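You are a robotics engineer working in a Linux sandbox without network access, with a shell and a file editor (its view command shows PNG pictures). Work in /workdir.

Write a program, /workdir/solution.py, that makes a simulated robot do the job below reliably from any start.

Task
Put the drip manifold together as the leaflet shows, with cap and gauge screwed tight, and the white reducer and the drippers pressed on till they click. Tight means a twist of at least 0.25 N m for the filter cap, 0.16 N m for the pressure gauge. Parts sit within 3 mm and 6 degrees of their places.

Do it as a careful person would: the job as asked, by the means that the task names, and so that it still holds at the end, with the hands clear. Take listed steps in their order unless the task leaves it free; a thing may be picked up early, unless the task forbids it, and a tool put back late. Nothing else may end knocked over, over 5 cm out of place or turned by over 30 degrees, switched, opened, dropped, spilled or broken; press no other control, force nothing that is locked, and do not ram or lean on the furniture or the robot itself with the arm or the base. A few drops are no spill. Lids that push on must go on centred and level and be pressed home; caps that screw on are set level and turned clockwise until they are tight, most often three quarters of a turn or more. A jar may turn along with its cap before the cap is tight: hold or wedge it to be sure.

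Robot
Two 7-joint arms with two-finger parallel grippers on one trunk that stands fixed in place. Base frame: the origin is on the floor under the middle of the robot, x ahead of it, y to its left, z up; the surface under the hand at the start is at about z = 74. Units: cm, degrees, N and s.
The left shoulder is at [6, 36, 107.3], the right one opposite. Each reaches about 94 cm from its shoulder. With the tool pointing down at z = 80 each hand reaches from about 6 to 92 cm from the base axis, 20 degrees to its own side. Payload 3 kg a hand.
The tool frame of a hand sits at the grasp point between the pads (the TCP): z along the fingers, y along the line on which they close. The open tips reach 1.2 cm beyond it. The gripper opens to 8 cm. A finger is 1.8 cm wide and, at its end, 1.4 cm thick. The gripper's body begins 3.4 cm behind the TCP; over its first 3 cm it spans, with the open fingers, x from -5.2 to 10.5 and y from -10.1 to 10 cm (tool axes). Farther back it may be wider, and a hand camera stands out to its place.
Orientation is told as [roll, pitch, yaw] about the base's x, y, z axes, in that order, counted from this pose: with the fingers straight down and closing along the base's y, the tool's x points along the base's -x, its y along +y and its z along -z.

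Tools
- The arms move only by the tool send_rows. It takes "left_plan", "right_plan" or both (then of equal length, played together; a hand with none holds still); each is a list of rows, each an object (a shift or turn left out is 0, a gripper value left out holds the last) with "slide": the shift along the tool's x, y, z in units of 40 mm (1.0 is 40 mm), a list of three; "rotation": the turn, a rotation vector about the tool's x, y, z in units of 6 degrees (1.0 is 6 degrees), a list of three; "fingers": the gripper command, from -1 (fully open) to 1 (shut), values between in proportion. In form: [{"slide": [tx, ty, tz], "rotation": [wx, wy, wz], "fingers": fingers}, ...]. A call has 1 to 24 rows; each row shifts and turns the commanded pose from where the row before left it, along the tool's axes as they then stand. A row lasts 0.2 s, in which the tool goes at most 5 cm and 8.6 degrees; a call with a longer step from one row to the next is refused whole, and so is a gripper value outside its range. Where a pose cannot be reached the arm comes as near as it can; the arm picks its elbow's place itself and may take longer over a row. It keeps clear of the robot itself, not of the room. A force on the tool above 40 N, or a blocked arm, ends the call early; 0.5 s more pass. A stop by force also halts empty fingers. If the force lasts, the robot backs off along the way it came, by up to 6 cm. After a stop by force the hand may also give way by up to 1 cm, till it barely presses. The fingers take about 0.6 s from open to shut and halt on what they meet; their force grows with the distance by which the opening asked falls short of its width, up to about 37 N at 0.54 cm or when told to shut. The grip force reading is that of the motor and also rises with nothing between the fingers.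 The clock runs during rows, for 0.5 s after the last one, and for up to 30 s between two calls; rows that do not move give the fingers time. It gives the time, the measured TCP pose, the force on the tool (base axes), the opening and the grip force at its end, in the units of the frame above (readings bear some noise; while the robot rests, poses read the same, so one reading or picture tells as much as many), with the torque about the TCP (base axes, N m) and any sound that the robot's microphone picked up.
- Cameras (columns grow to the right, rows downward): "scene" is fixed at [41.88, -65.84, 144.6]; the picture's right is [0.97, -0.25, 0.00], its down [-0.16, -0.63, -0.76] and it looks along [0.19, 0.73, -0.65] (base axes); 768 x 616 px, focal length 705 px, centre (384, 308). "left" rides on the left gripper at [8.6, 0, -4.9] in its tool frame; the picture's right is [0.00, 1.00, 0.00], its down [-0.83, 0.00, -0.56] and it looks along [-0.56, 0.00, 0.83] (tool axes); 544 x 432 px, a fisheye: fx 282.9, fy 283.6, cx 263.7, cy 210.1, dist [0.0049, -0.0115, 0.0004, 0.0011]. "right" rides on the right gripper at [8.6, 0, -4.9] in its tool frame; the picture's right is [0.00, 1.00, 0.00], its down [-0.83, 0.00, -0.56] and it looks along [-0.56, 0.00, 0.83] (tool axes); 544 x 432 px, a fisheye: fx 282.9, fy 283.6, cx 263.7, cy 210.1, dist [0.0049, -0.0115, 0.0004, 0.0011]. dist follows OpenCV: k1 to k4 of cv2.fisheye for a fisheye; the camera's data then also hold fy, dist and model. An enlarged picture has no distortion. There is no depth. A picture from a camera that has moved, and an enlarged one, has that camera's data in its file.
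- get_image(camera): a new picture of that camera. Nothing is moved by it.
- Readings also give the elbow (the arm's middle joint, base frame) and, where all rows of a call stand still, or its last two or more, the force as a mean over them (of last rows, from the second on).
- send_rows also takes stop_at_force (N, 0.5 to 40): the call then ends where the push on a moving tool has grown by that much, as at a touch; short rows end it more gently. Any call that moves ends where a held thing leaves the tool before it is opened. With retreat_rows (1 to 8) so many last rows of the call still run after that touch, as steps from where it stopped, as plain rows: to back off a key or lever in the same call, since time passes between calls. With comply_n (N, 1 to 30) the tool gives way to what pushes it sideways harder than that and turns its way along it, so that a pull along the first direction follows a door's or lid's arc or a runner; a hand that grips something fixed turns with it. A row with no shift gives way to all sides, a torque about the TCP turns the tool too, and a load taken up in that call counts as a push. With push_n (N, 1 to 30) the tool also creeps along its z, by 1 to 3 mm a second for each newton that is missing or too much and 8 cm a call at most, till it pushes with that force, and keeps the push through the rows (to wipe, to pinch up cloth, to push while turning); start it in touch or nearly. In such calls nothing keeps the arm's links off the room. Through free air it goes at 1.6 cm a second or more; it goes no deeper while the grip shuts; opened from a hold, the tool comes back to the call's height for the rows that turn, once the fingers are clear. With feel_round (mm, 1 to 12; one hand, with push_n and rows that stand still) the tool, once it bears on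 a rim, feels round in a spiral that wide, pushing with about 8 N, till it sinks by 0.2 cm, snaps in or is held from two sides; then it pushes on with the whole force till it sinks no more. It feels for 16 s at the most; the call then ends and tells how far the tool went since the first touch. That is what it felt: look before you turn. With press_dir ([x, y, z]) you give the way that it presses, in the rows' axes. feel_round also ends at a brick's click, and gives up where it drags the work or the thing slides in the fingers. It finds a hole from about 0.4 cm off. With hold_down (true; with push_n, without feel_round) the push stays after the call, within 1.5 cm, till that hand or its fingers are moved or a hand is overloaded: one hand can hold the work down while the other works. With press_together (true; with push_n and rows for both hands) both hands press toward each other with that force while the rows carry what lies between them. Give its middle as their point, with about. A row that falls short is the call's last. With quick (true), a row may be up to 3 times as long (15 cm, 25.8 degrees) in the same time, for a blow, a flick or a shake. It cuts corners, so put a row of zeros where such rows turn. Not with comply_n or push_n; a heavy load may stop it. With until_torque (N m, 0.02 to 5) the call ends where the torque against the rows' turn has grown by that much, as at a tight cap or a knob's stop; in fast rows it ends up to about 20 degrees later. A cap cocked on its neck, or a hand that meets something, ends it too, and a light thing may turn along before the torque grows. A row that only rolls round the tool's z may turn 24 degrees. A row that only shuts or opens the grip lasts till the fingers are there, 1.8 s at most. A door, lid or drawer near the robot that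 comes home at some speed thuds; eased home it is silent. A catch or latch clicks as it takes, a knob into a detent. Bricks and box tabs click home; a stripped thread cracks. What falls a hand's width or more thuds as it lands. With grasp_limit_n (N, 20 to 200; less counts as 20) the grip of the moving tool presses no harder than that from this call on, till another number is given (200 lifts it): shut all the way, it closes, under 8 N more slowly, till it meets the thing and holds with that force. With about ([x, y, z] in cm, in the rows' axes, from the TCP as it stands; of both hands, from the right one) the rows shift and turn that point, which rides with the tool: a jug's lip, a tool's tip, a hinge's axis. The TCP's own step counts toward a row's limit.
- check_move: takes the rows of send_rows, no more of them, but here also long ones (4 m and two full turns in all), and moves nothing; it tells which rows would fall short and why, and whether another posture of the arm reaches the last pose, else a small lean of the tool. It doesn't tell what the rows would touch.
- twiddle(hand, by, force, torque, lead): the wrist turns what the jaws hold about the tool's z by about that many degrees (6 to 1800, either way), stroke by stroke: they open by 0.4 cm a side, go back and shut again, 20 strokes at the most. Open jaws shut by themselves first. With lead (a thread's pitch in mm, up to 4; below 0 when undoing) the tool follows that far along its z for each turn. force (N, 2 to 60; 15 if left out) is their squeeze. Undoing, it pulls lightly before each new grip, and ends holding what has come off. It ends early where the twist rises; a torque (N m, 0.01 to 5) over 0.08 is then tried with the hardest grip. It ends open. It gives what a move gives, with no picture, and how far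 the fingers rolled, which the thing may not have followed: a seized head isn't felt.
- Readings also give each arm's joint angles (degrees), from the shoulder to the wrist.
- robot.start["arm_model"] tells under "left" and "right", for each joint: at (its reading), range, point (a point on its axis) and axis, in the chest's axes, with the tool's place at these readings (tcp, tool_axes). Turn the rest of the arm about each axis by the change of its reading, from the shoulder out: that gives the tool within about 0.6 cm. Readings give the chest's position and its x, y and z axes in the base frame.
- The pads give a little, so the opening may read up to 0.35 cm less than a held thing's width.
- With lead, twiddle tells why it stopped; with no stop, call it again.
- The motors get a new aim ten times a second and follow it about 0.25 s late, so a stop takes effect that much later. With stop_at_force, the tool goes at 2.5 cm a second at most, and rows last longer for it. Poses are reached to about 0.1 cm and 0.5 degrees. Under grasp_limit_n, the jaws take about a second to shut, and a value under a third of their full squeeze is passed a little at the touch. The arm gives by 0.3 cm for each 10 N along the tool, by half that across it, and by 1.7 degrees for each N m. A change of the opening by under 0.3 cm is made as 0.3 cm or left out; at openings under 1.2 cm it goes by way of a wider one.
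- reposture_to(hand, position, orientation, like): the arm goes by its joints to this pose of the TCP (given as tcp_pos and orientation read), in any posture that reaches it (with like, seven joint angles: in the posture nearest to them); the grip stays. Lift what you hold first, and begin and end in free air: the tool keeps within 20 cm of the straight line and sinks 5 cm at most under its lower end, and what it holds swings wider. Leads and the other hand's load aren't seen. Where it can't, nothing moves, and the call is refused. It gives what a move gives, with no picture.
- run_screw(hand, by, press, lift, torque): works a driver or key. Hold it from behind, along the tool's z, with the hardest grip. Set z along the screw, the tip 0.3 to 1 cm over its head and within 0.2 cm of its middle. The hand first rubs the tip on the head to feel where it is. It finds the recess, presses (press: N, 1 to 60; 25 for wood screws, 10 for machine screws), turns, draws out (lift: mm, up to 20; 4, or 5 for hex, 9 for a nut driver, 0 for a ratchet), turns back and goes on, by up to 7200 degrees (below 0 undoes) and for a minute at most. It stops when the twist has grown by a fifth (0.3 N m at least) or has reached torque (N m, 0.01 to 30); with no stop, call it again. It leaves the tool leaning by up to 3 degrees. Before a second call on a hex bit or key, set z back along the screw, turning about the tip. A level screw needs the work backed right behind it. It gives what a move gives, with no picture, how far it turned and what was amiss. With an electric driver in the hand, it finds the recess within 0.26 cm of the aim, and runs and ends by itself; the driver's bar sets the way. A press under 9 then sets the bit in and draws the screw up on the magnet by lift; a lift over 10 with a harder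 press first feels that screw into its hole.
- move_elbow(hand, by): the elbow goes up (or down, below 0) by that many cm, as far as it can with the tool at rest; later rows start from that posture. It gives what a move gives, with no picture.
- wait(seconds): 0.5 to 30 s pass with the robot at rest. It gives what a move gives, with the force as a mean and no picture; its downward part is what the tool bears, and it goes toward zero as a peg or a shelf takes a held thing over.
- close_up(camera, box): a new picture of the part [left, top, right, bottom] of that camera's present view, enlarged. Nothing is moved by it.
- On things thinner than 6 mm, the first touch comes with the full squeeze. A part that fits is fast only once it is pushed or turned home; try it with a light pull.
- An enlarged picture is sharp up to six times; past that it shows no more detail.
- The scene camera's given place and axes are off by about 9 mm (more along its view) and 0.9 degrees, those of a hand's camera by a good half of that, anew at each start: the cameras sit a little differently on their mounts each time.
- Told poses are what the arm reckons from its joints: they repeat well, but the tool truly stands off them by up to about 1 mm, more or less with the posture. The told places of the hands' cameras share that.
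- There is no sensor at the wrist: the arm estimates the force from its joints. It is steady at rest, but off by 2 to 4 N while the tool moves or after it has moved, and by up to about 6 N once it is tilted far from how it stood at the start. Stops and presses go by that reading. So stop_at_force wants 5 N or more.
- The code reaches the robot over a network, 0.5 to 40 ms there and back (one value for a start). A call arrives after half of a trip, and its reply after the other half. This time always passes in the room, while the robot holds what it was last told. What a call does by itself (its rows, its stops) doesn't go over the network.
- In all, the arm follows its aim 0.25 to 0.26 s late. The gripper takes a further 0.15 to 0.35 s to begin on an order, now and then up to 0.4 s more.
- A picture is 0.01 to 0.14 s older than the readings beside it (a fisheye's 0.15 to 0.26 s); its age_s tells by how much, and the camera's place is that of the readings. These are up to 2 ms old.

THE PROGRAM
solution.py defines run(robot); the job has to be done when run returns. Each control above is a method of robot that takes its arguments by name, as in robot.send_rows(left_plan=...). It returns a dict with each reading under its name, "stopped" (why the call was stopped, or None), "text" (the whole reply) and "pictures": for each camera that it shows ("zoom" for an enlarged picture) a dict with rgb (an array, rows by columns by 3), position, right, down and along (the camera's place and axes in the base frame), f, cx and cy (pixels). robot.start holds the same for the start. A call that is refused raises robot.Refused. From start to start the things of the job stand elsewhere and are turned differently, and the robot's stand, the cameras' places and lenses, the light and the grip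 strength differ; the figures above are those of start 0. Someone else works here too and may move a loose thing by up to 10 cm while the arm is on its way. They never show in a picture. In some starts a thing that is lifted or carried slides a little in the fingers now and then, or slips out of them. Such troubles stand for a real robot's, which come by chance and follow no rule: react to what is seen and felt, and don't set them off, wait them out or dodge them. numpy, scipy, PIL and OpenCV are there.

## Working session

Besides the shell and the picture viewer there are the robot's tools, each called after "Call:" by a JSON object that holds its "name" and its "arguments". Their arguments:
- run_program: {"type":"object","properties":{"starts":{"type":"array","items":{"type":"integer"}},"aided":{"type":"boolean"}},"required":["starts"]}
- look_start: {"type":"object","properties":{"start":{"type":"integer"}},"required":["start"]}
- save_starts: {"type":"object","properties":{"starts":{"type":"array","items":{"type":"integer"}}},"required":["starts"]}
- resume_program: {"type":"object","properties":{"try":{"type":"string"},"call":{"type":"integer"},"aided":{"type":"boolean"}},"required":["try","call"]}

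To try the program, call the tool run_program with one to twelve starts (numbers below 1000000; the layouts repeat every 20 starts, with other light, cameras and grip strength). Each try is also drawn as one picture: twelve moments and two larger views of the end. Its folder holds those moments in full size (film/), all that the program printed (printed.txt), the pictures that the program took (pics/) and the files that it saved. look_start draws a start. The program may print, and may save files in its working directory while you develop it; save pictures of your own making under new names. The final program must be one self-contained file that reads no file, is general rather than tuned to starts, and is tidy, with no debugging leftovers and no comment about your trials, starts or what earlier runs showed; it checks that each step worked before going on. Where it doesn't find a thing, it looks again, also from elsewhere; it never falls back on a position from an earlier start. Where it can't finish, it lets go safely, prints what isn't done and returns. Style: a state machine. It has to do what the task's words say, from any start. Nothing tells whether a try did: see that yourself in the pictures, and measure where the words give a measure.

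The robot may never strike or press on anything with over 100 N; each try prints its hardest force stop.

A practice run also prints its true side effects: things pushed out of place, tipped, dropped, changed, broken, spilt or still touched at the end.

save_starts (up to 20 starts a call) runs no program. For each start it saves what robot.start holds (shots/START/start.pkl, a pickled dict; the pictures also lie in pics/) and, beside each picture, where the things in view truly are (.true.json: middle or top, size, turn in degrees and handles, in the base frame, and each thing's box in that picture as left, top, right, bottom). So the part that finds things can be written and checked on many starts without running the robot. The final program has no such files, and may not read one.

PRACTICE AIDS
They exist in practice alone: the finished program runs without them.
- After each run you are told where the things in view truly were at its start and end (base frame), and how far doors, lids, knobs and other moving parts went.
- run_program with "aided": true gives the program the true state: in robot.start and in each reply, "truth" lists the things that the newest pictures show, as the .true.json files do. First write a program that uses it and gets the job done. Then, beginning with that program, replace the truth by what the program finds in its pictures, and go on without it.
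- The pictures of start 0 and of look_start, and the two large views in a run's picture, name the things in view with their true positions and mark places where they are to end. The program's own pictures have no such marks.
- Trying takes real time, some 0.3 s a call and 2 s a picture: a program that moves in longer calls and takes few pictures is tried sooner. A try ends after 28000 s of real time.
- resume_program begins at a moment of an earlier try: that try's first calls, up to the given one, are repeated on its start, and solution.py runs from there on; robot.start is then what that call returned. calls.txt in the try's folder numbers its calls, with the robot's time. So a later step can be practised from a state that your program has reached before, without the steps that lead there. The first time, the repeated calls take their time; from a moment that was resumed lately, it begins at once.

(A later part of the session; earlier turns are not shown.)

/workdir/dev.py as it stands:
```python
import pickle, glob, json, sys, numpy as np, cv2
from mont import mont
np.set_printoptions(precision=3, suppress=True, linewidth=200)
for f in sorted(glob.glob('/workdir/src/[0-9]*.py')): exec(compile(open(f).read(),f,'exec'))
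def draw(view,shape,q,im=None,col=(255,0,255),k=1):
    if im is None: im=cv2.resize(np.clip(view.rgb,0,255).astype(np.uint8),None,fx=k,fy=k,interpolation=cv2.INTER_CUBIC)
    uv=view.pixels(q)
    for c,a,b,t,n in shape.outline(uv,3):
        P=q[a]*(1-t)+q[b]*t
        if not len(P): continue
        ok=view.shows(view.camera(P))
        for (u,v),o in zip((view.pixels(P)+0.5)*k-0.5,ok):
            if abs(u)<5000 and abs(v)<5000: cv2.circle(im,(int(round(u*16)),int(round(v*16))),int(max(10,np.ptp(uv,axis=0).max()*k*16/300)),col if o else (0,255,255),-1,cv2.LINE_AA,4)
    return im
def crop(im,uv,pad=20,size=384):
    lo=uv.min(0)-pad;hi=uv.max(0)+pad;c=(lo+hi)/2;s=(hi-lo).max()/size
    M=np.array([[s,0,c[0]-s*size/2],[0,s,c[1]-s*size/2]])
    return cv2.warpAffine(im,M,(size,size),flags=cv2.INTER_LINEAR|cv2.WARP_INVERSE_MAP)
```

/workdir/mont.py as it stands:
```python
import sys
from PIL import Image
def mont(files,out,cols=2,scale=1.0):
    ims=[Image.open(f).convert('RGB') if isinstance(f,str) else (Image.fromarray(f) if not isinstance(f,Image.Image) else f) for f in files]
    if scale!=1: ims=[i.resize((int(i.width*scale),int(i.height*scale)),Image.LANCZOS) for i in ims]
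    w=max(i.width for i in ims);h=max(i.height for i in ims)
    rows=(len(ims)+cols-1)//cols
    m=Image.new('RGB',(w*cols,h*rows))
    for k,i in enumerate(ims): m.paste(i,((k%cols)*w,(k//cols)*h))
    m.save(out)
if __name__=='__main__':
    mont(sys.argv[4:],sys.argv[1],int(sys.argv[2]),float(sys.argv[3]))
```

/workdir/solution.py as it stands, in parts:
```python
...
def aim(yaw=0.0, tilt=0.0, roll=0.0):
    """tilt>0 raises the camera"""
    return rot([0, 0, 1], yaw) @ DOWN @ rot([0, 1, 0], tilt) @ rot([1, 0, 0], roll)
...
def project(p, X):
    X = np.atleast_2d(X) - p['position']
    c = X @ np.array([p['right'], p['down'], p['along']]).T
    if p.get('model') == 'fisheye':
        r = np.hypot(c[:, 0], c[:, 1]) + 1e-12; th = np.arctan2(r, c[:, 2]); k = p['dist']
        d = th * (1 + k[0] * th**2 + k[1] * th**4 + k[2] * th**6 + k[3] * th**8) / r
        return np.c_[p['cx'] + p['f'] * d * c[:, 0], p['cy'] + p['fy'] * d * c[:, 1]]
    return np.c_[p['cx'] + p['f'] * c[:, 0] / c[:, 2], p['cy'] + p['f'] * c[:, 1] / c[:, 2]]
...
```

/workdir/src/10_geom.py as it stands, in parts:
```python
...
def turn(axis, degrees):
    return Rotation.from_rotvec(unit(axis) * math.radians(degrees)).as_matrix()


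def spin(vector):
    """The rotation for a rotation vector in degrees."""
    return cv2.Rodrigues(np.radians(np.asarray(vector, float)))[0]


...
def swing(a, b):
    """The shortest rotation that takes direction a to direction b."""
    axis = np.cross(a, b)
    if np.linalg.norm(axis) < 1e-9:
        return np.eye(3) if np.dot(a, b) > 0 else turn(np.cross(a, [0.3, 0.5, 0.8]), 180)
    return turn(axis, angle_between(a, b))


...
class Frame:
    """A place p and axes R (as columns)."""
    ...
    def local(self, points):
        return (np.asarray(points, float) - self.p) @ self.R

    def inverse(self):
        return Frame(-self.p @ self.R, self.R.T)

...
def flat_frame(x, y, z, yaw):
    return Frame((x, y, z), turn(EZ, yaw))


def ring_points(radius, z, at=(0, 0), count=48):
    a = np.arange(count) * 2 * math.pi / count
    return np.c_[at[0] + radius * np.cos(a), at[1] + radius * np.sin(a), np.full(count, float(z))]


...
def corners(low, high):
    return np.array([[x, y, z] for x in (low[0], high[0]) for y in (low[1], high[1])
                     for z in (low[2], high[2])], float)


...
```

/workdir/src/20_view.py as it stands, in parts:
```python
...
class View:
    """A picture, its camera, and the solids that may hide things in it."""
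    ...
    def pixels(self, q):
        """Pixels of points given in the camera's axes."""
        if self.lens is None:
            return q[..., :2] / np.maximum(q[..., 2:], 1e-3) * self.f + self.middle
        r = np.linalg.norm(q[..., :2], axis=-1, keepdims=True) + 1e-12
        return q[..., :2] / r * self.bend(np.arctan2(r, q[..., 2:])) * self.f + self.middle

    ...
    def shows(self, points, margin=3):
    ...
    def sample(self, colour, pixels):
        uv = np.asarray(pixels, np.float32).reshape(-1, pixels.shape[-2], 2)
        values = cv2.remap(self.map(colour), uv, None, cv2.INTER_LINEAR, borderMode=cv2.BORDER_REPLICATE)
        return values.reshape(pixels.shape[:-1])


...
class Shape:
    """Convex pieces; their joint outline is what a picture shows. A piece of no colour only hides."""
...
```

View /workdir/v/a.png

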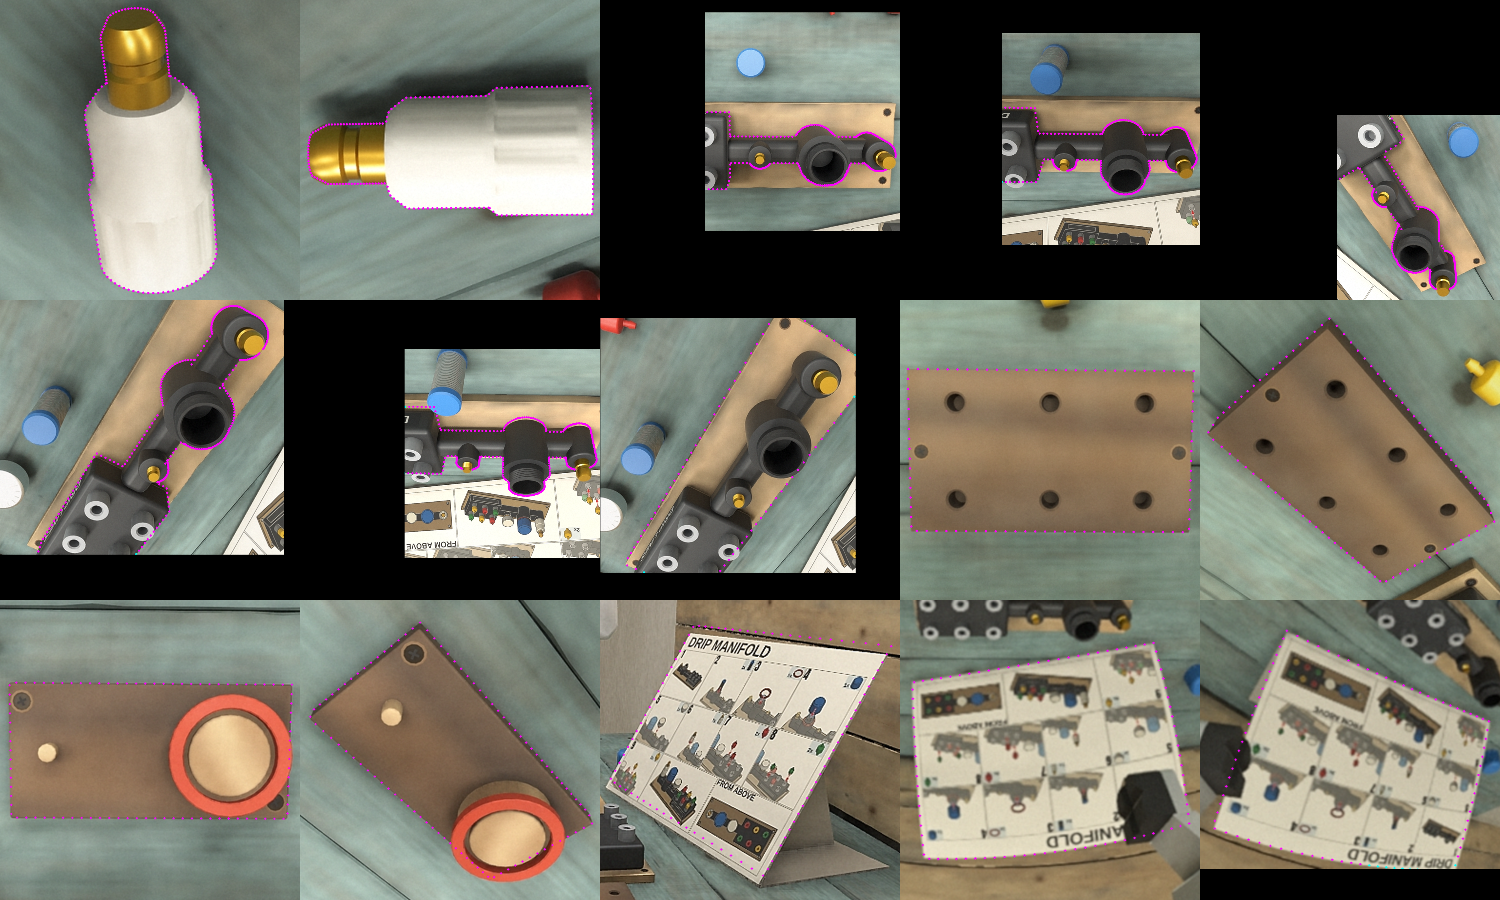

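View /workdir/v/b.png

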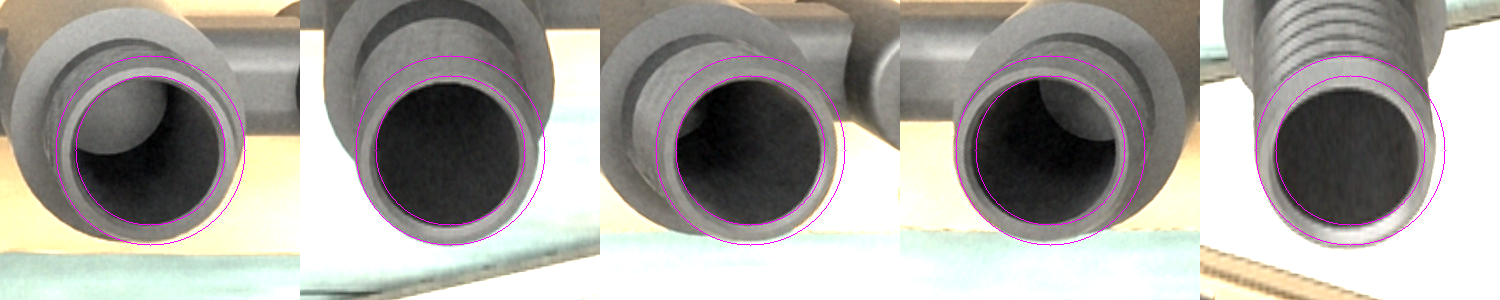

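```bash
cd /workdir
cat > src/30_rig.py <<'EOF'
# ---------------------------------------------------------------- the robot

TABLE = 74.0
TABLE_COLOUR = np.array([108.0, 123.0, 114.0])
TRAVEL_Z = 93.0
FINGERTIP = 1.2
ARM_SPAN = 71.9
CAMERA = Frame((8.6, 0, -4.86), np.c_[(0, 1, 0), (-0.827, 0, -0.562), (-0.562, 0, 0.827)])
HAND_BODY = [((-2.2, -10.3, -6.5), (2.2, 10.3, -3.4)), ((-3.1, -10.3, -11.3), (3.1, 10.3, -6.5)),
             ((-5.3, -1.8, -8.4), (-2.2, 1.8, -4.3)), ((7.4, -1.4, -8.8), (11.2, 1.4, -5.1)),
             ((3.1, -0.7, -10.5), (7.4, 0.7, -7.0)), ((-4.8, -9.5, -16.0), (4.8, 9.5, -11.3)),
             ((-5.5, -5.5, -26.0), (5.5, 5.5, -16.0))]
FINGER = [((-0.9, 0.0, -0.65), (0.9, 1.45, FINGERTIP)), ((-1.0, 0.7, -1.7), (1.0, 2.1, -0.65)),
          ((-1.05, 1.2, -3.4), (1.05, 2.65, -1.7))]


def finger_spans(width):
    return [((low[0], side * (width / 2 + low[1]), low[2]), (high[0], side * (width / 2 + high[1]), high[2]))
            for side in (1, -1) for low, high in FINGER]


def skin(spans, pitch):
    """Points all over the faces of boxes."""
    points = []
    for low, high in spans:
        ticks = [np.linspace(a, b, math.ceil(abs(b - a) / pitch) + 1) for a, b in zip(low, high)]
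        grid = np.stack(np.meshgrid(*ticks, indexing="ij"), -1).reshape(-1, 3)
        points.append(grid[(np.isclose(grid, low) | np.isclose(grid, high)).any(1)])
    return np.vstack(points)


BODY_SKIN = np.vstack([skin(HAND_BODY[:4], 0.9), skin(HAND_BODY[4:], 2.0)])


class Trouble(Exception):
    """A step did not go as planned."""


class Hand:
    def __init__(self, name, side):
        self.name, self.side = name, side
        self.shoulder = np.array([6.0, 36.0 * side, 107.3])
        self.mount, self.gain = Frame(), np.ones(3)
        self.pose, self.width, self.force, self.joints = Frame(), 8.0, np.zeros(3), np.zeros(7)
        self.manifold = None
        self.park = Frame((46, 44 * side, 104), aim())

    def bearing(self, point):
        return math.degrees(math.atan2(point[1] - self.shoulder[1], point[0] - self.shoulder[0]))

    def twist(self, pose):
        """The tool's turn about its own z, counted from the middle of what the wrist allows."""
        upright = swing(pose.axis, -EZ) @ pose.R
        yaw = math.degrees(math.atan2(-upright[1, 0], -upright[0, 0]))
        return (yaw - self.bearing(pose.p) + 45 * self.side + 180) % 360 - 180

    def slack(self, pose):
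        """By how many cm the arm could stretch farther at this pose."""
        way = pose((0, 0, -20.7)) - self.shoulder
        along = way @ pose.axis
        return ARM_SPAN - math.hypot(along, math.sqrt(max(way @ way - along ** 2, 0)) - 8.8)

    def reaches(self, pose, slack=0.7):
        return slack < self.slack(pose) < 45 and abs(self.twist(pose)) < 155

    def solids(self, pad=0.0):
        spans = finger_spans(self.width) + HAND_BODY
        return [Box(self.pose, np.minimum(a, b) - pad, np.maximum(a, b) + pad) for a, b in spans]

    def path(self, start, goal, step, sweep):
        """Poses from start to goal, easing in and out; the wrist turns the way that it is free to."""
        leans = [Rotation.from_matrix(swing(-EZ, f.axis)).as_rotvec(degrees=True) for f in (start, goal)]
        yaws = [self.twist(f) + self.bearing(f.p) - 45 * self.side for f in (start, goal)]
        degrees = math.hypot(np.linalg.norm(leans[1] - leans[0]), yaws[1] - yaws[0])
        count = max(np.linalg.norm(goal.p - start.p) / step, degrees / sweep)
        speeds = np.ones(max(1, math.ceil(count)))
        if count > 1.5:
            speeds = np.r_[0.3, 0.7, speeds[1:], 0.6, 0.2]
        return [Frame(start.p + t * (goal.p - start.p),
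                      spin(leans[0] + t * (leans[1] - leans[0])) @ aim(yaws[0] + t * (yaws[1] - yaws[0])))
                for t in np.cumsum(speeds) / speeds.sum()]


def rows_along(start, poses):
    rows = []
    for pose in poses:
        step = start.inverse() @ pose
        rotation = Rotation.from_matrix(step.R).as_rotvec(degrees=True)
        rows.append({"slide": (step.p / 4).tolist(), "rotation": (rotation / 6).tolist()})
        start = pose
    return rows


class Rig:
    """The two arms and their cameras."""

    def __init__(self, robot):
        self.robot = robot
        self.left, self.right = Hand("left", 1), Hand("right", -1)
        self.hands = (self.left, self.right)
        self.read(robot.start)

    def other(self, hand):
        return self.right if hand is self.left else self.left

    def read(self, reply):
        for hand in self.hands:
            axes = Rotation.from_euler("xyz", reply[hand.name + "_orientation"], degrees=True).as_matrix()
            hand.pose = Frame(reply[hand.name + "_tcp_pos"], axes @ FINGERS_DOWN)
            hand.width = reply[hand.name + "_grip_width"]
            hand.force = np.array(reply[hand.name + "_force"])
            hand.moment = np.array(reply[hand.name + "_moment"])
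            hand.joints = np.array(reply[hand.name + "_joint angles"])
        return reply

    def send(self, plans, **options):
        """Play rows for one hand or both, 24 at a time."""
        length = max(len(rows) for rows in plans.values())
        for i in range(0, length, 24):
            share = {hand.name + "_plan": (rows + [{}] * length)[:length][i:i + 24] for hand, rows in plans.items()}
            reply = self.read(self.robot.send_rows(**share, **options))
            if reply["stopped"]:
                break
        return reply

    def plan(self, hand, goals, step=3.5, sweep=7.0):
        poses = [hand.pose]
        for goal in goals:
            poses += hand.path(poses[-1], goal, step, sweep)
        return rows_along(hand.pose, poses[1:])

    def move(self, hand, *goals, step=3.5, sweep=7.0, rest=1, **options):
        return self.send({hand: self.plan(hand, goals, step, sweep) + [{}] * rest}, **options)

    def grip(self, hand, width, **options):
        return self.send({hand: [{"fingers": float(np.clip(1 - width / 4, -1, 1))}]}, **options)

    def wait(self, seconds):
        return self.read(self.robot.wait(seconds=seconds))

    def view(self, hand, picture, screens=()):
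        own = hand.solids(0.08)[:6] if hand else self.left.solids(0.5)
        other = self.other(hand).solids(0.1) if hand else self.right.solids(0.5)
        return View(picture, hand and hand.mount, hand.gain if hand else (1, 1, 1), [*own, *other, *screens])

    def look(self, hand, screens=()):
        return self.view(hand, self.robot.get_image(camera=hand.name)["pictures"][hand.name], screens)

    def zoom(self, hand, points, screens=()):
        """An enlarged picture that holds the points."""
        lens = View(self.robot.start["pictures"][hand.name])
        uv = lens.pixels((hand.pose @ CAMERA @ hand.mount).local(points))
        low, high = np.clip(uv.min(0) - 4, 0, lens.size - 30), np.clip(uv.max(0) + 4, 30, lens.size)
        reply = self.robot.close_up(camera=hand.name, box=[*map(float, low), *map(float, high)])
        return self.view(hand, reply["pictures"]["zoom"], screens)


def facing(target, yaw, tilt, distance):
    """The tool pose whose camera looks at the target."""
    axes = aim(yaw, tilt)
    return Frame(target - axes @ CAMERA((0, 0, distance)), axes)


EOF
cat > src/40_manifold.py <<'EOF'
# ---------------------------------------------------------------- the manifold and the cameras' mounts

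SOCKET_TOP = 5.9
SOCKETS = np.array([(x, y, SOCKET_TOP) for x in (2.2, -2.2) for y in (4.2, 0.0, -4.2)])
STUD_Y, HOUSING_Y, NIPPLE_Y = 9.6, 15.8, 21.8
SOCKET_RIM = Shape([Piece(ring_points(1.0, 0), "light")])


def level_grid(middle, half, pitch, z):
    xs, ys = (m + np.arange(-round(h / pitch), round(h / pitch) + 1) * pitch for m, h in zip(middle, half))
    return np.stack(np.meshgrid(xs, ys, [z], indexing="ij"), -1)[:, :, 0]


def match_sockets(view, middle, half, yaws, pitch):
    """Where the six light rings show best: (likeness, frame)."""
    grid = level_grid(middle, np.add(half, 6.5), pitch, TABLE + SOCKET_TOP)
    picture = np.clip(view.sample("light", view.project(grid)), -0.5, 3)
    picture[~view.shows(grid.reshape(-1, 3), 0).reshape(picture.shape)] = 1
    patch, best = level_grid((0, 0), (6.5, 6.5), pitch, SOCKET_TOP), (0.0, None)
    for yaw in yaws:
        gap = np.linalg.norm(patch[:, :, None] - SOCKETS @ turn(EZ, yaw).T, axis=-1).min(-1)
        inside = (abs(patch @ turn(EZ, yaw))[..., :2] < (3.5, 5.5)).all(-1)
        pattern = cv2.GaussianBlur(((gap > 0.5) & (gap < 1.0)).astype(np.float32), (0, 0), 0.15 / pitch)
        likeness = cv2.matchTemplate(picture, pattern, cv2.TM_CCOEFF_NORMED, mask=inside.astype(np.float32))
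        likeness[~(abs(likeness) < 1)] = 0
        spot = np.array(np.unravel_index(likeness.argmax(), likeness.shape)) + len(patch) // 2
        if likeness.max() > best[0]:
            best = (float(likeness.max()), flat_frame(*grid[tuple(spot)][:2], TABLE, yaw))
    return best


def yaw_of(frame):
    return math.degrees(math.atan2(frame.R[1, 0], frame.R[0, 0]))


def socket_marks(view, manifold):
    """The pixels of the sockets' middles in a close view, as (view, socket, pixel)."""
    _, frame = match_sockets(view, manifold.p[:2], (2.5, 2.5), yaw_of(manifold) + np.arange(-3, 4, 1.5), 0.07)
    marks = []
    for socket in SOCKETS if frame else ():
        found = fit(SOCKET_RIM, lambda x, v: v.camera.local(SOCKET_RIM.points * x[2] + frame(socket) + (*x[:2], 0)),
                    (0, 0, 1), (0.3, 0.3, 0.1), [view], (0.3, 0.2, 0.1, 0.06))
        if found.support > 0.75 and found.count > 20 and abs(found.x[2] - 1) < 0.09:
            marks.append((view, socket, view.project(frame(socket) + (*found.x[:2], 0))))
    return marks


def solve_mount(marks, manifold):
    """The camera's true seat on the hand and the manifold's frame, with the misfit in cm."""
    first = np.array([0, 0, 0, 0, 0, 0, *manifold.p, yaw_of(manifold)])
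    spread = np.array([0.6, 0.6, 0.6, 0.7, 0.7, 0.7, 5, 5, 0.06, 10])

    def misses(x):
        mount, frame = Frame(x[:3], spin(x[3:6])), flat_frame(*x[6:])
        gaps = [(view.pixels((view.told @ mount).local(frame(socket))) - pixel) / view.f * 25
                for view, socket, pixel in marks]
        return np.r_[np.ravel(gaps) / 0.02, (x - first) / spread]

    result = least_squares(misses, first, loss="soft_l1")
    x = result.x
    return Frame(x[:3], spin(x[3:6])), flat_frame(*x[6:]), 0.02 * float(np.std(result.fun[:-len(first)]))


def colour_gain(view):
    """Gains that give the table its usual colour."""
    grid = level_grid((55, view.camera.p[1]), (18, 25), 1.0, TABLE).reshape(-1, 3)
    u, v = view.project(grid[view.shows(grid)]).astype(int).T
    return np.clip(TABLE_COLOUR / np.median(view.rgb[v, u], axis=0), 0.6, 1.6)


EOF
cat > exp/hook.py <<'EOF'
import pickle, time
np.set_printoptions(precision=2, suppress=True, linewidth=200)
SHOTS = []
_view = Rig.view
def _saving(self, hand, picture, screens=()):
    v = _view(self, hand, picture, screens)
    import sys
    f = sys._getframe(1); names = []
    while f and len(names) < 5: names.append(f.f_code.co_name); f = f.f_back
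    ok, png = cv2.imencode('.png', picture['rgb'])
    SHOTS.append(dict({k: x for k, x in picture.items() if k != 'rgb'}, png=png, cam=hand.name if hand else 'scene', who=names, mount=(hand.mount.p, hand.mount.R) if hand else None,
                      gain=hand.gain if hand else np.ones(3), poses={h.name: (h.pose.p, h.pose.R, h.width) for h in self.hands}, screens=[(s.frame.p, s.frame.R, s.half) for s in v.screens], time=LAST.get('time')))
    return v
Rig.view = _saving
LAST = {}
_read = Rig.read
def _reading(self, reply):
    LAST.clear(); LAST.update(reply)
    return _read(self, reply)
Rig.read = _reading
def dump(): pickle.dump(SHOTS, open('shots.pkl', 'wb'))
def say(h, tag=''):
    r = LAST; h = h.name
    extra = {k: v for k, v in r.items() if not k.startswith(('left_', 'right_', 'chest', 'left j', 'right j')) and k not in ('text', 'time', 'truth', 'pictures', 'arm_model') and v}
    print(tag, 't', r['time'], r[h + '_tcp_pos'], r[h + '_orientation'], 'F', r[h + '_force'], 'M', r[h + '_moment'], 'w', r[h + '_grip_width'], r[h + '_gripper_force'], extra or '')
EOF
cat > exp/e3.py <<'EOF'
def run(robot):
    rig = Rig(robot); views = []
    for h in rig.hands:
        h.gain = colour_gain(View(robot.start['pictures'][h.name]))
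        views.append(rig.view(h, robot.start['pictures'][h.name]))
    rig.view(None, robot.start['pictures']['scene'])
    for x, y, z, yaw, tilt in [(56, 17, 108, 0, 12), (52, 42, 106, 0, 18), (73, 40, 106, -25, 0)]:
        rig.send({h: rig.plan(h, [Frame((x, y * h.side, z), aim(yaw * h.side, tilt))]) + [{}] * 2 for h in rig.hands})
        views += [rig.look(h) for h in rig.hands]
    rig.send({h: rig.plan(h, [h.park]) for h in rig.hands})
    found = [match_sockets(v, (70, -5), (18, 30), range(-12, 13, 4), 0.2) for v in views]
    print([(round(s, 2), f.p[:2], yaw_of(f)) for s, f in found if f])
    man = max(found, key=lambda f: f[0])[1]
    for h in rig.hands:
        marks = []
        target = man((0, 0, SOCKET_TOP)); b = h.bearing(target)
        for yaw, tilt, dist in [(-60, 5, 24), (0, 18, 24), (60, 5, 24)]:
            for k in range(30):
                pose = facing(target, b + yaw * (1 - k / 40), tilt - k, dist + k * 0.5)
                if h.reaches(pose, 1.5) and pose.p[2] > 91: break
            rig.move(h, pose, rest=3)
            v = rig.zoom(h, man(corners((-5, -7, 5.9), (5, 7, 5.9)))); m = socket_marks(v, man); marks += m
            if yaw: rig.look(h)
            print(h.name, yaw, k, len(m), np.linalg.norm(h.pose.p - pose.p).round(2), end='; ')
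        h.mount, h.manifold, err = solve_mount(marks, man); man = h.manifold
        print('\n', h.name, h.mount.p, Rotation.from_matrix(h.mount.R).as_rotvec(degrees=True), man.p, round(yaw_of(man), 2), round(err, 4))
        rig.move(h, h.park)
    pickle.dump({h.name: (h.mount.p, h.mount.R, h.manifold.p, h.manifold.R, h.gain) for h in rig.hands}, open('calib.pkl', 'wb'))
    dump()
EOF
cat src/[1-4]*.py exp/hook.py exp/e3.py > solution.py; python3 -c "import solution"
```

```text
(no output)
```

Call:
{"name": "run_program", "arguments": {"starts": [0,3,19]}}

```text
start 0: the program ran to its end; ended at 48 s after 28 calls; force stops 0; side effects: none; picture: runs/006_start0/film.png
truly, at the start (base frame, cm): mesh filter middle [77.0, 27.6, 77.0], turned -164.0 degrees; rubber seal middle [63.0, 37.2, 76.2], turned -90.0 degrees; filter cap middle [65.3, 5.8, 75.9], turned -45.0 degrees; pressure gauge middle [59.9, 18.5, 75.6], turned -138.0 degrees; pressure reducer middle [50.8, 41.7, 75.5], turned -111.0 degrees; dripper middle [72.3, -31.9, 75.0], turned -36.0 degrees; dripper middle [56.6, -9.3, 75.0], turned 48.0 degrees; dripper middle [76.0, -17.9, 75.0], turned 51.0 degrees; dripper middle [76.6, -22.6, 75.0], turned -125.0 degrees; dripper middle [68.1, -8.1, 75.0], turned -122.0 degrees; dripper middle [63.7, -10.8, 75.0], turned -42.0 degrees
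truly, at the end (base frame, cm): mesh filter middle [77.0, 27.6, 77.0], turned -164.0 degrees; rubber seal middle [63.0, 37.2, 76.2], turned -90.0 degrees; filter cap middle [65.3, 5.8, 75.9], turned -45.0 degrees; pressure gauge middle [59.9, 18.5, 75.6], turned -138.0 degrees; pressure reducer middle [50.8, 41.7, 75.5], turned -111.0 degrees; dripper middle [72.3, -31.9, 75.0], turned -36.0 degrees; dripper middle [56.6, -9.3, 75.0], turned 48.0 degrees; dripper middle [76.0, -17.9, 75.0], turned 51.0 degrees; dripper middle [76.6, -22.6, 75.0], turned -125.0 degrees; dripper middle [68.1, -8.1, 75.0], turned -122.0 degrees; dripper middle [63.7, -10.8, 75.0], turned -42.0 degrees
[(0.73, array([74.4,  0.4]), 0.0), (0.72, array([73.4,  1. ]), 0.0), (0.79, array([74.2,  0.6]), 0.0), (0.81, array([73.4,  1. ]), 0.0), (0.63, array([74.6,  0. ]), 0.0), (0.66, array([73.6,  1.2]), 0.0), (0.73, array([74. , -0.2]), 0.0), (0.83, array([73.4,  1. ]), 0.0)]
left -60 0 6 0.29; left 0 6 6 0.06; left 60 0 6 0.04; 
 left [-0.31 -0.02 -0.21] [ 0.5   1.4  -0.74] [73.88  1.13 73.98] 1.2 0.0112
right -60 0 6 0.22; right 0 8 6 0.04; right 60 0 6 0.07; 
 right [-0.22  0.42  0.79] [-0.31  0.65 -0.25] [73.94  1.21 74.  ] 0.03 0.0056

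start 3: the program ran to its end; ended at 47 s after 28 calls; force stops 0; side effects: none; picture: runs/006_start3/film.png
truly, at the start (base frame, cm): mesh filter middle [71.5, 26.7, 77.0], turned 91.0 degrees; rubber seal middle [63.0, 22.2, 76.2], turned -90.0 degrees; filter cap middle [51.6, 8.6, 75.9], turned 155.0 degrees; pressure gauge middle [55.8, 26.9, 75.6], turned -53.0 degrees; pressure reducer middle [83.6, 21.2, 75.5], turned -21.0 degrees; dripper middle [55.9, -4.4, 75.0], turned 6.0 degrees; dripper middle [68.3, -21.8, 75.0], turned 78.0 degrees; dripper middle [81.5, -31.0, 75.0], turned 52.0 degrees; dripper middle [64.2, -24.7, 75.0], turned -83.0 degrees; dripper middle [90.9, -39.6, 75.0], turned -94.0 degrees; dripper middle [59.2, -35.5, 75.0], turned 115.0 degrees
truly, at the end (base frame, cm): mesh filter middle [71.5, 26.7, 77.0], turned 91.0 degrees; rubber seal middle [63.0, 22.2, 76.2], turned -90.0 degrees; filter cap middle [51.6, 8.6, 75.9], turned 155.0 degrees; pressure gauge middle [55.8, 26.9, 75.6], turned -53.0 degrees; pressure reducer middle [83.6, 21.2, 75.5], turned -21.0 degrees; dripper middle [55.9, -4.4, 75.0], turned 6.0 degrees; dripper middle [68.3, -21.8, 75.0], turned 78.0 degrees; dripper middle [81.5, -31.0, 75.0], turned 52.0 degrees; dripper middle [64.2, -24.7, 75.0], turned -83.0 degrees; dripper middle [90.9, -39.6, 75.0], turned -94.0 degrees; dripper middle [59.2, -35.5, 75.0], turned 115.0 degrees
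[(0.71, array([ 75.2, -14. ]), 0.0), (0.73, array([ 73.8, -15. ]), 0.0), (0.74, array([ 74.8, -13.8]), 0.0), (0.75, array([ 73.4, -14.4]), 0.0), (0.5, array([ 74.8, -13.4]), 0.0), (0.47, array([ 73.2, -15.8]), 0.0), (0.74, array([ 75. , -14.4]), 0.0), (0.79, array([ 74.8, -15. ]), 0.0)]
left -60 10 6 0.1; left 0 17 6 0.05; left 60 10 6 0.1; 
 left [-0.04 -0.89 -0.77] [-0.01  0.35  0.12] [ 74.02 -13.87  74.01] 0.06 0.0045
right -60 0 5 0.27; right 0 0 6 0.05; right 60 0 6 0.05; 
 right [ 0.48  0.08 -1.63] [-0.06  0.04  0.16] [ 73.99 -13.68  74.01] -0.69 0.0057

start 19: the program ran to its end; ended at 47 s after 28 calls; force stops 0; side effects: none; picture: runs/006_start19/film.png
truly, at the start (base frame, cm): mesh filter middle [75.4, 5.3, 77.0], turned -72.0 degrees; rubber seal middle [58.0, 17.2, 76.2], turned -90.0 degrees; filter cap middle [40.2, 13.6, 75.9], turned -104.0 degrees; pressure gauge middle [56.2, -14.4, 75.6], turned 30.0 degrees; pressure reducer middle [51.5, -7.7, 75.5], turned -102.0 degrees; dripper middle [61.9, -12.7, 75.0], turned 176.0 degrees; dripper middle [43.3, -22.4, 75.0], turned 32.0 degrees; dripper middle [46.2, -38.4, 75.0], turned -116.0 degrees; dripper middle [77.2, -12.6, 75.0], turned -134.0 degrees; dripper middle [52.5, -37.9, 75.0], turned 80.0 degrees; dripper middle [52.6, -21.7, 75.0], turned 3.0 degrees; leaflet middle [93.2, -10.7, 87.3], turned -89.0 degrees
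truly, at the end (base frame, cm): mesh filter middle [75.4, 5.3, 77.0], turned -72.0 degrees; rubber seal middle [58.0, 17.2, 76.2], turned -90.0 degrees; filter cap middle [40.2, 13.6, 75.9], turned -104.0 degrees; pressure gauge middle [56.2, -14.4, 75.6], turned 30.0 degrees; pressure reducer middle [51.5, -7.7, 75.5], turned -102.0 degrees; dripper middle [61.9, -12.7, 75.0], turned 176.0 degrees; dripper middle [43.3, -22.4, 75.0], turned 32.0 degrees; dripper middle [46.2, -38.4, 75.0], turned -116.0 degrees; dripper middle [77.2, -12.6, 75.0], turned -134.0 degrees; dripper middle [52.5, -37.9, 75.0], turned 80.0 degrees; dripper middle [52.6, -21.7, 75.0], turned 3.0 degrees
[(0.78, array([ 69.6, -18.8]), 0.0), (0.84, array([ 69.8, -18.4]), 0.0), (0.71, array([ 69.8, -18.6]), 0.0), (0.82, array([ 70. , -18.8]), 0.0), (0.39, array([55. , 15.6]), 4.0), (0.55, array([ 65.6, -17.8]), -4.0), (0.68, array([ 69.8, -19.8]), 0.0), (0.81, array([ 69.4, -17.8]), 0.0)]
left -60 8 6 0.34; left 0 15 6 0.09; left 60 8 6 0.02; 
 left [-0.7  -0.21  0.05] [0.21 0.46 0.22] [ 69.07 -18.75  74.01] 0.27 0.0017
right -60 0 6 0.09; right 0 0 6 0.03; right 60 0 6 0.05; 
 right [ 0.19 -0.7   0.73] [ 0.04 -0.19 -0.  ] [ 69.07 -18.62  74.03] 0.11 0.002
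```

```bash
cd /workdir; cat >> dev.py <<'EOF'
def shots(run):
    S=pickle.load(open(f'/workdir/runs/{run}/shots.pkl','rb'))
    return S
def mkview(s,mount='saved',screens=True):
    p=dict(s); p['rgb']=cv2.imdecode(s['png'],1)
    m=(Frame(*s['mount']) if s['mount'] else None) if isinstance(mount,str) else mount
    v=View(p,m,s['gain'],[Box(Frame(a,b),-h,h) for a,b,h in s['screens']] if screens else [])
    v.poses={h:Frame(a,b) for h,(a,b,w) in s['poses'].items()}; v.widths={h:w for h,(a,b,w) in s['poses'].items()}; v.cam=s['cam']; v.who=s['who']
    return v
def calib(run):
    return {h:(Frame(a,b),Frame(c,d),g) for h,(a,b,c,d,g) in pickle.load(open(f'/workdir/runs/{run}/calib.pkl','rb')).items()}
EOF
cat > t4.py <<'EOF'
from dev import *
ims=[]
def pads(x,w=8):
    hx,tip,th,bev,back=x
    return Shape([Piece(np.vstack([corners((-hx,s*w/2,back),(hx,s*(w/2+th),tip-bev)),corners((-hx+bev,s*w/2,back),(hx-bev,s*(w/2+th),tip))]),'dark') for s in(1,-1)])
for run in ['006_start0','006_start3','006_start19']:
    S=shots(run);C=calib(run)
    for h in ('left','right'):
        vs=[mkview(s,C[h][0],False) for s in S if s['cam']==h and s.get('model')][1:4]
        sh=pads([.88,1.2,.95,.15,-.62])
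        for v in vs: v.rgb=v.rgb*1.35
        T=(CAMERA@C[h][0]).inverse()
        f=fit(sh,lambda x,v:T(Frame(x[:3],spin([x[3],0,x[4]]))(pads(x[5:]).points)),[0,0,0,0,0,.88,1.2,.95,.15,-.62],[.3,.3,.3,1,1,.1,.001,.1,.1,.1],vs,[.3,.2,.15,.1,.05,.05])
        print(run,h,f.x,round(f.support,2),round(f.error,2))
        q=T(Frame(f.x[:3],spin([f.x[3],0,f.x[4]]))(pads(f.x[5:]).points))
        im=draw(vs[1],sh,q,k=4)
        if h=='left' or run=='006_start3': ims+= [crop(im,vs[1].pixels(q[:16])*4,pad=60,size=380),crop(im,vs[1].pixels(q[16:])*4,pad=60,size=380)]
mont(ims,'v/a.png',4)
EOF
python3 t4.py
```

```text
006_start0 left [ 0.017 -0.188  0.008 -0.226 -0.776  0.914  1.2    0.864  0.343 -0.486] 0.96 0.35
006_start0 right [ 0.161 -0.073  0.056 -0.201 -0.121  0.926  1.2    0.874  0.349 -0.513] 0.95 0.41
006_start3 left [ 0.067 -0.083 -0.107 -0.144 -0.032  0.926  1.2    0.877  0.322 -0.475] 0.96 0.34
006_start3 right [ 0.289  0.026 -0.314 -0.177  0.621  0.942  1.2    0.865  0.368 -0.497] 0.97 0.41
006_start19 left [ 0.034  0.01  -0.038 -0.074 -0.325  0.921  1.2    0.882  0.34  -0.498] 0.95 0.41
006_start19 right [ 0.058 -0.004  0.003 -0.017 -0.202  0.901  1.2    0.892  0.31  -0.488] 0.97 0.37
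```

View /workdir/v/a.png

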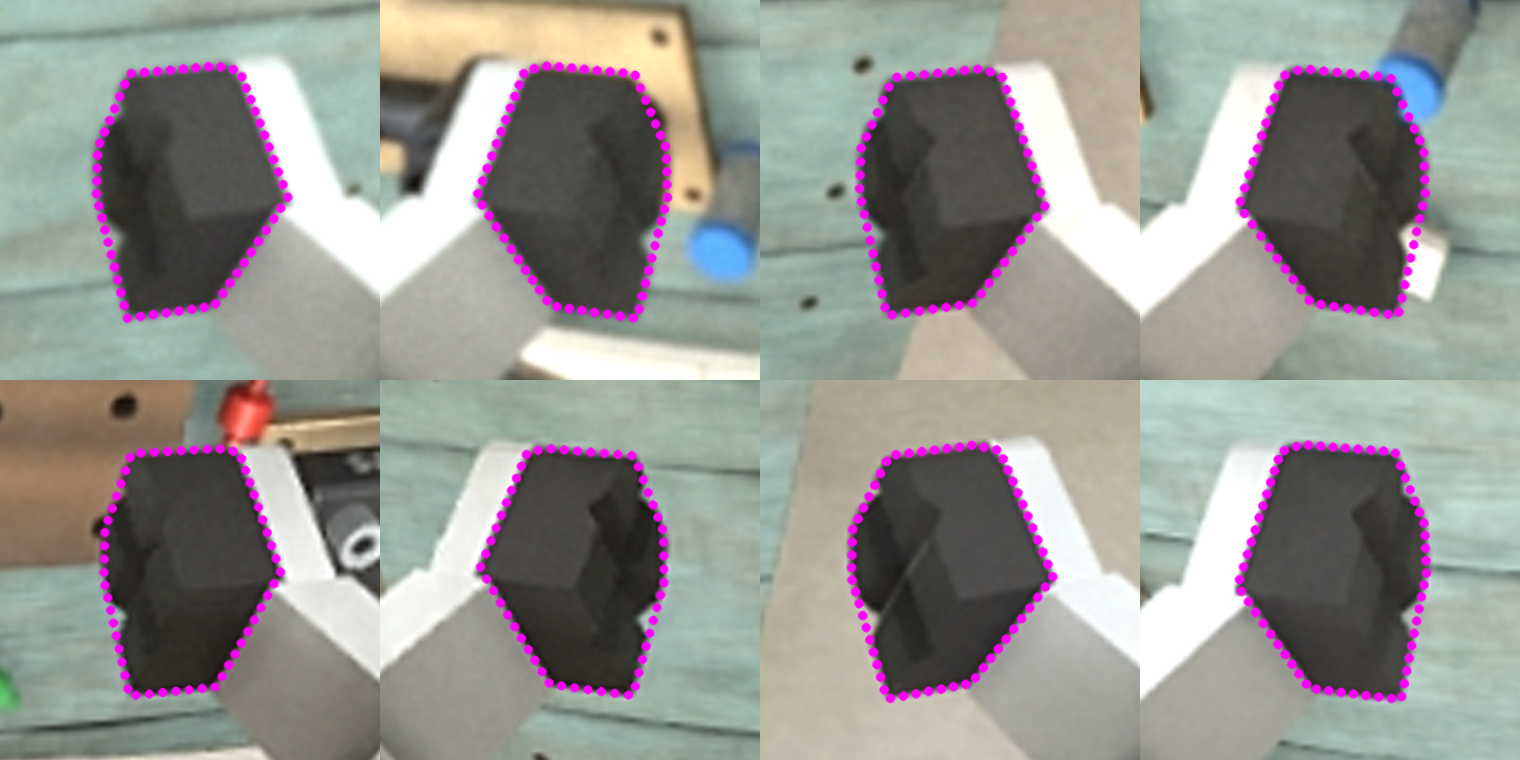

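```bash
cd /workdir; cat > t5.py <<'EOF'
from dev import *
for run in ['006_start0','006_start3']:
    S=shots(run)
    for h in ('left','right'):
        print(run,h)
        for s in S:
            if s['cam']==h:
                v=mkview(s); T=(v.poses[h]).inverse()@v.told
                print('  ',T.p,Rotation.from_matrix(CAMERA.R.T@T.R).as_rotvec(degrees=True),s['who'][0],s['age_s'],v.widths[h])
EOF
python3 t5.py | cut -c1-90 | head -32
```

```text
006_start0 left
   [ 8.588  0.014 -4.865] [ 0.075 -0.101 -0.037] run 0.181 8.0
   [ 8.584  0.013 -4.879] [ 0.035 -0.141  0.001] look 0.193 8.0
   [ 8.585 -0.    -4.846] [ 0.002 -0.098  0.05 ] look 0.175 8.0
   [ 8.617  0.019 -4.825] [ 0.059 -0.116 -0.025] look 0.192 8.0
   [ 8.592  0.006 -4.827] [-0.1   -0.056 -0.03 ] zoom 0.184 8.0
   [ 8.593  0.006 -4.837] [-0.106 -0.05  -0.032] look 0.163 8.0
   [ 8.588  0.036 -4.861] [ 0.004 -0.158  0.006] zoom 0.191 8.0
   [ 8.577  0.003 -4.854] [ 0.079 -0.038  0.022] zoom 0.168 8.0
   [ 8.585  0.008 -4.853] [ 0.079 -0.039  0.028] look 0.167 8.0
006_start0 right
   [ 8.62  0.09 -4.93] [ 0.107 -0.09  -0.033] run 0.213 8.0
   [ 8.605  0.1   -4.939] [ 0.063 -0.109 -0.001] look 0.212 8.0
   [ 8.639  0.083 -4.925] [ 0.097 -0.104 -0.003] look 0.227 8.0
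   [ 8.592  0.088 -4.93 ] [ 0.054 -0.072 -0.039] look 0.211 8.0
   [ 8.648  0.063 -4.925] [-0.05  -0.111  0.031] zoom 0.234 8.0
   [ 8.657  0.058 -4.934] [-0.055 -0.107  0.032] look 0.213 8.0
   [ 8.568  0.082 -4.924] [ 0.108 -0.039  0.004] zoom 0.23 8.0
   [ 8.517  0.043 -4.966] [0.052 0.009 0.1  ] zoom 0.237 8.0
   [ 8.507  0.043 -4.967] [0.052 0.004 0.101] look 0.216 8.0
006_start3 left
   [ 8.612  0.015 -4.815] [-0.021 -0.014 -0.005] run 0.184 8.0
   [ 8.62   0.003 -4.829] [-0.012  0.052 -0.003] look 0.19 8.0
   [ 8.559  0.01  -4.853] [0.034 0.048 0.06 ] look 0.173 8.0
   [ 8.585  0.013 -4.8  ] [-0.012  0.025  0.067] look 0.168 8.0
   [ 8.618 -0.003 -4.864] [-0.004 -0.054  0.01 ] zoom 0.179 8.0
   [ 8.617 -0.003 -4.874] [-0.011 -0.052  0.013] look 0.177 8.0
   [ 8.617  0.004 -4.88 ] [ 0.045 -0.043  0.019] zoom 0.163 8.0
   [ 8.567  0.011 -4.844] [ 0.009 -0.032  0.016] zoom 0.186 8.0
   [ 8.566  0.011 -4.854] [ 0.009 -0.032  0.016] look 0.167 8.0
006_start3 right
   [ 8.41  0.06 -4.56] [ 0.006  0.073 -0.013] run 0.208 8.0
```

```bash
cd /workdir; python3 t5.py | cut -c1-90 | tail -9; cat > t5b.py <<'EOF'
from dev import *
S=pickle.load(open('runs/005_start14/shots.pkl','rb'))
for h in ('left','right'):
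    A=[]
    for s in S:
        if s['cam']==h:
            v=View(s); F=Frame(*s['poses'][h]); T=F.inverse()@v.told
            A.append(np.r_[T.p,Rotation.from_matrix(CAMERA.R.T@T.R).as_rotvec(degrees=True)])
            if h=='right': print('  world',v.told.p-F((8.6,0,-4.86)))
    print(h,np.mean(A,0),np.std(A,0))
EOF
python3 t5b.py
```

```text
   [ 8.41  0.06 -4.56] [ 0.006  0.073 -0.013] run 0.208 8.0
   [ 8.394  0.079 -4.577] [ 0.016  0.006 -0.029] look 0.211 8.0
   [ 8.379  0.07  -4.584] [-0.     0.052  0.025] look 0.194 8.0
   [ 8.325  0.091 -4.565] [ 0.04   0.028 -0.011] look 0.189 8.0
   [ 8.405  0.004 -4.571] [-0.013  0.043 -0.023] zoom 0.205 8.0
   [ 8.405  0.004 -4.571] [-0.017  0.043 -0.027] look 0.2 8.0
   [ 8.381  0.051 -4.592] [0.023 0.036 0.066] zoom 0.187 8.0
   [ 8.331  0.048 -4.584] [-0.065  0.009  0.063] zoom 0.215 8.0
   [ 8.33   0.048 -4.574] [-0.066  0.008  0.069] look 0.196 8.0
left [ 8.604  0.005 -4.853 -0.026 -0.007 -0.029] [0.016 0.015 0.015 0.026 0.028 0.033]
  world [-0.048  0.003  0.031]
  world [-0.069 -0.012  0.055]
  world [-0.095 -0.031  0.05 ]
  world [-0.066 -0.046  0.097]
  world [-0.081 -0.029  0.02 ]
  world [-0.074 -0.013  0.072]
  world [-0.101 -0.006  0.065]
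  world [-0.083 -0.018  0.067]
  world [-0.071 -0.003  0.08 ]
right [ 8.664  0.006 -4.909 -0.025  0.001 -0.014] [0.027 0.048 0.032 0.03  0.02  0.031]
```

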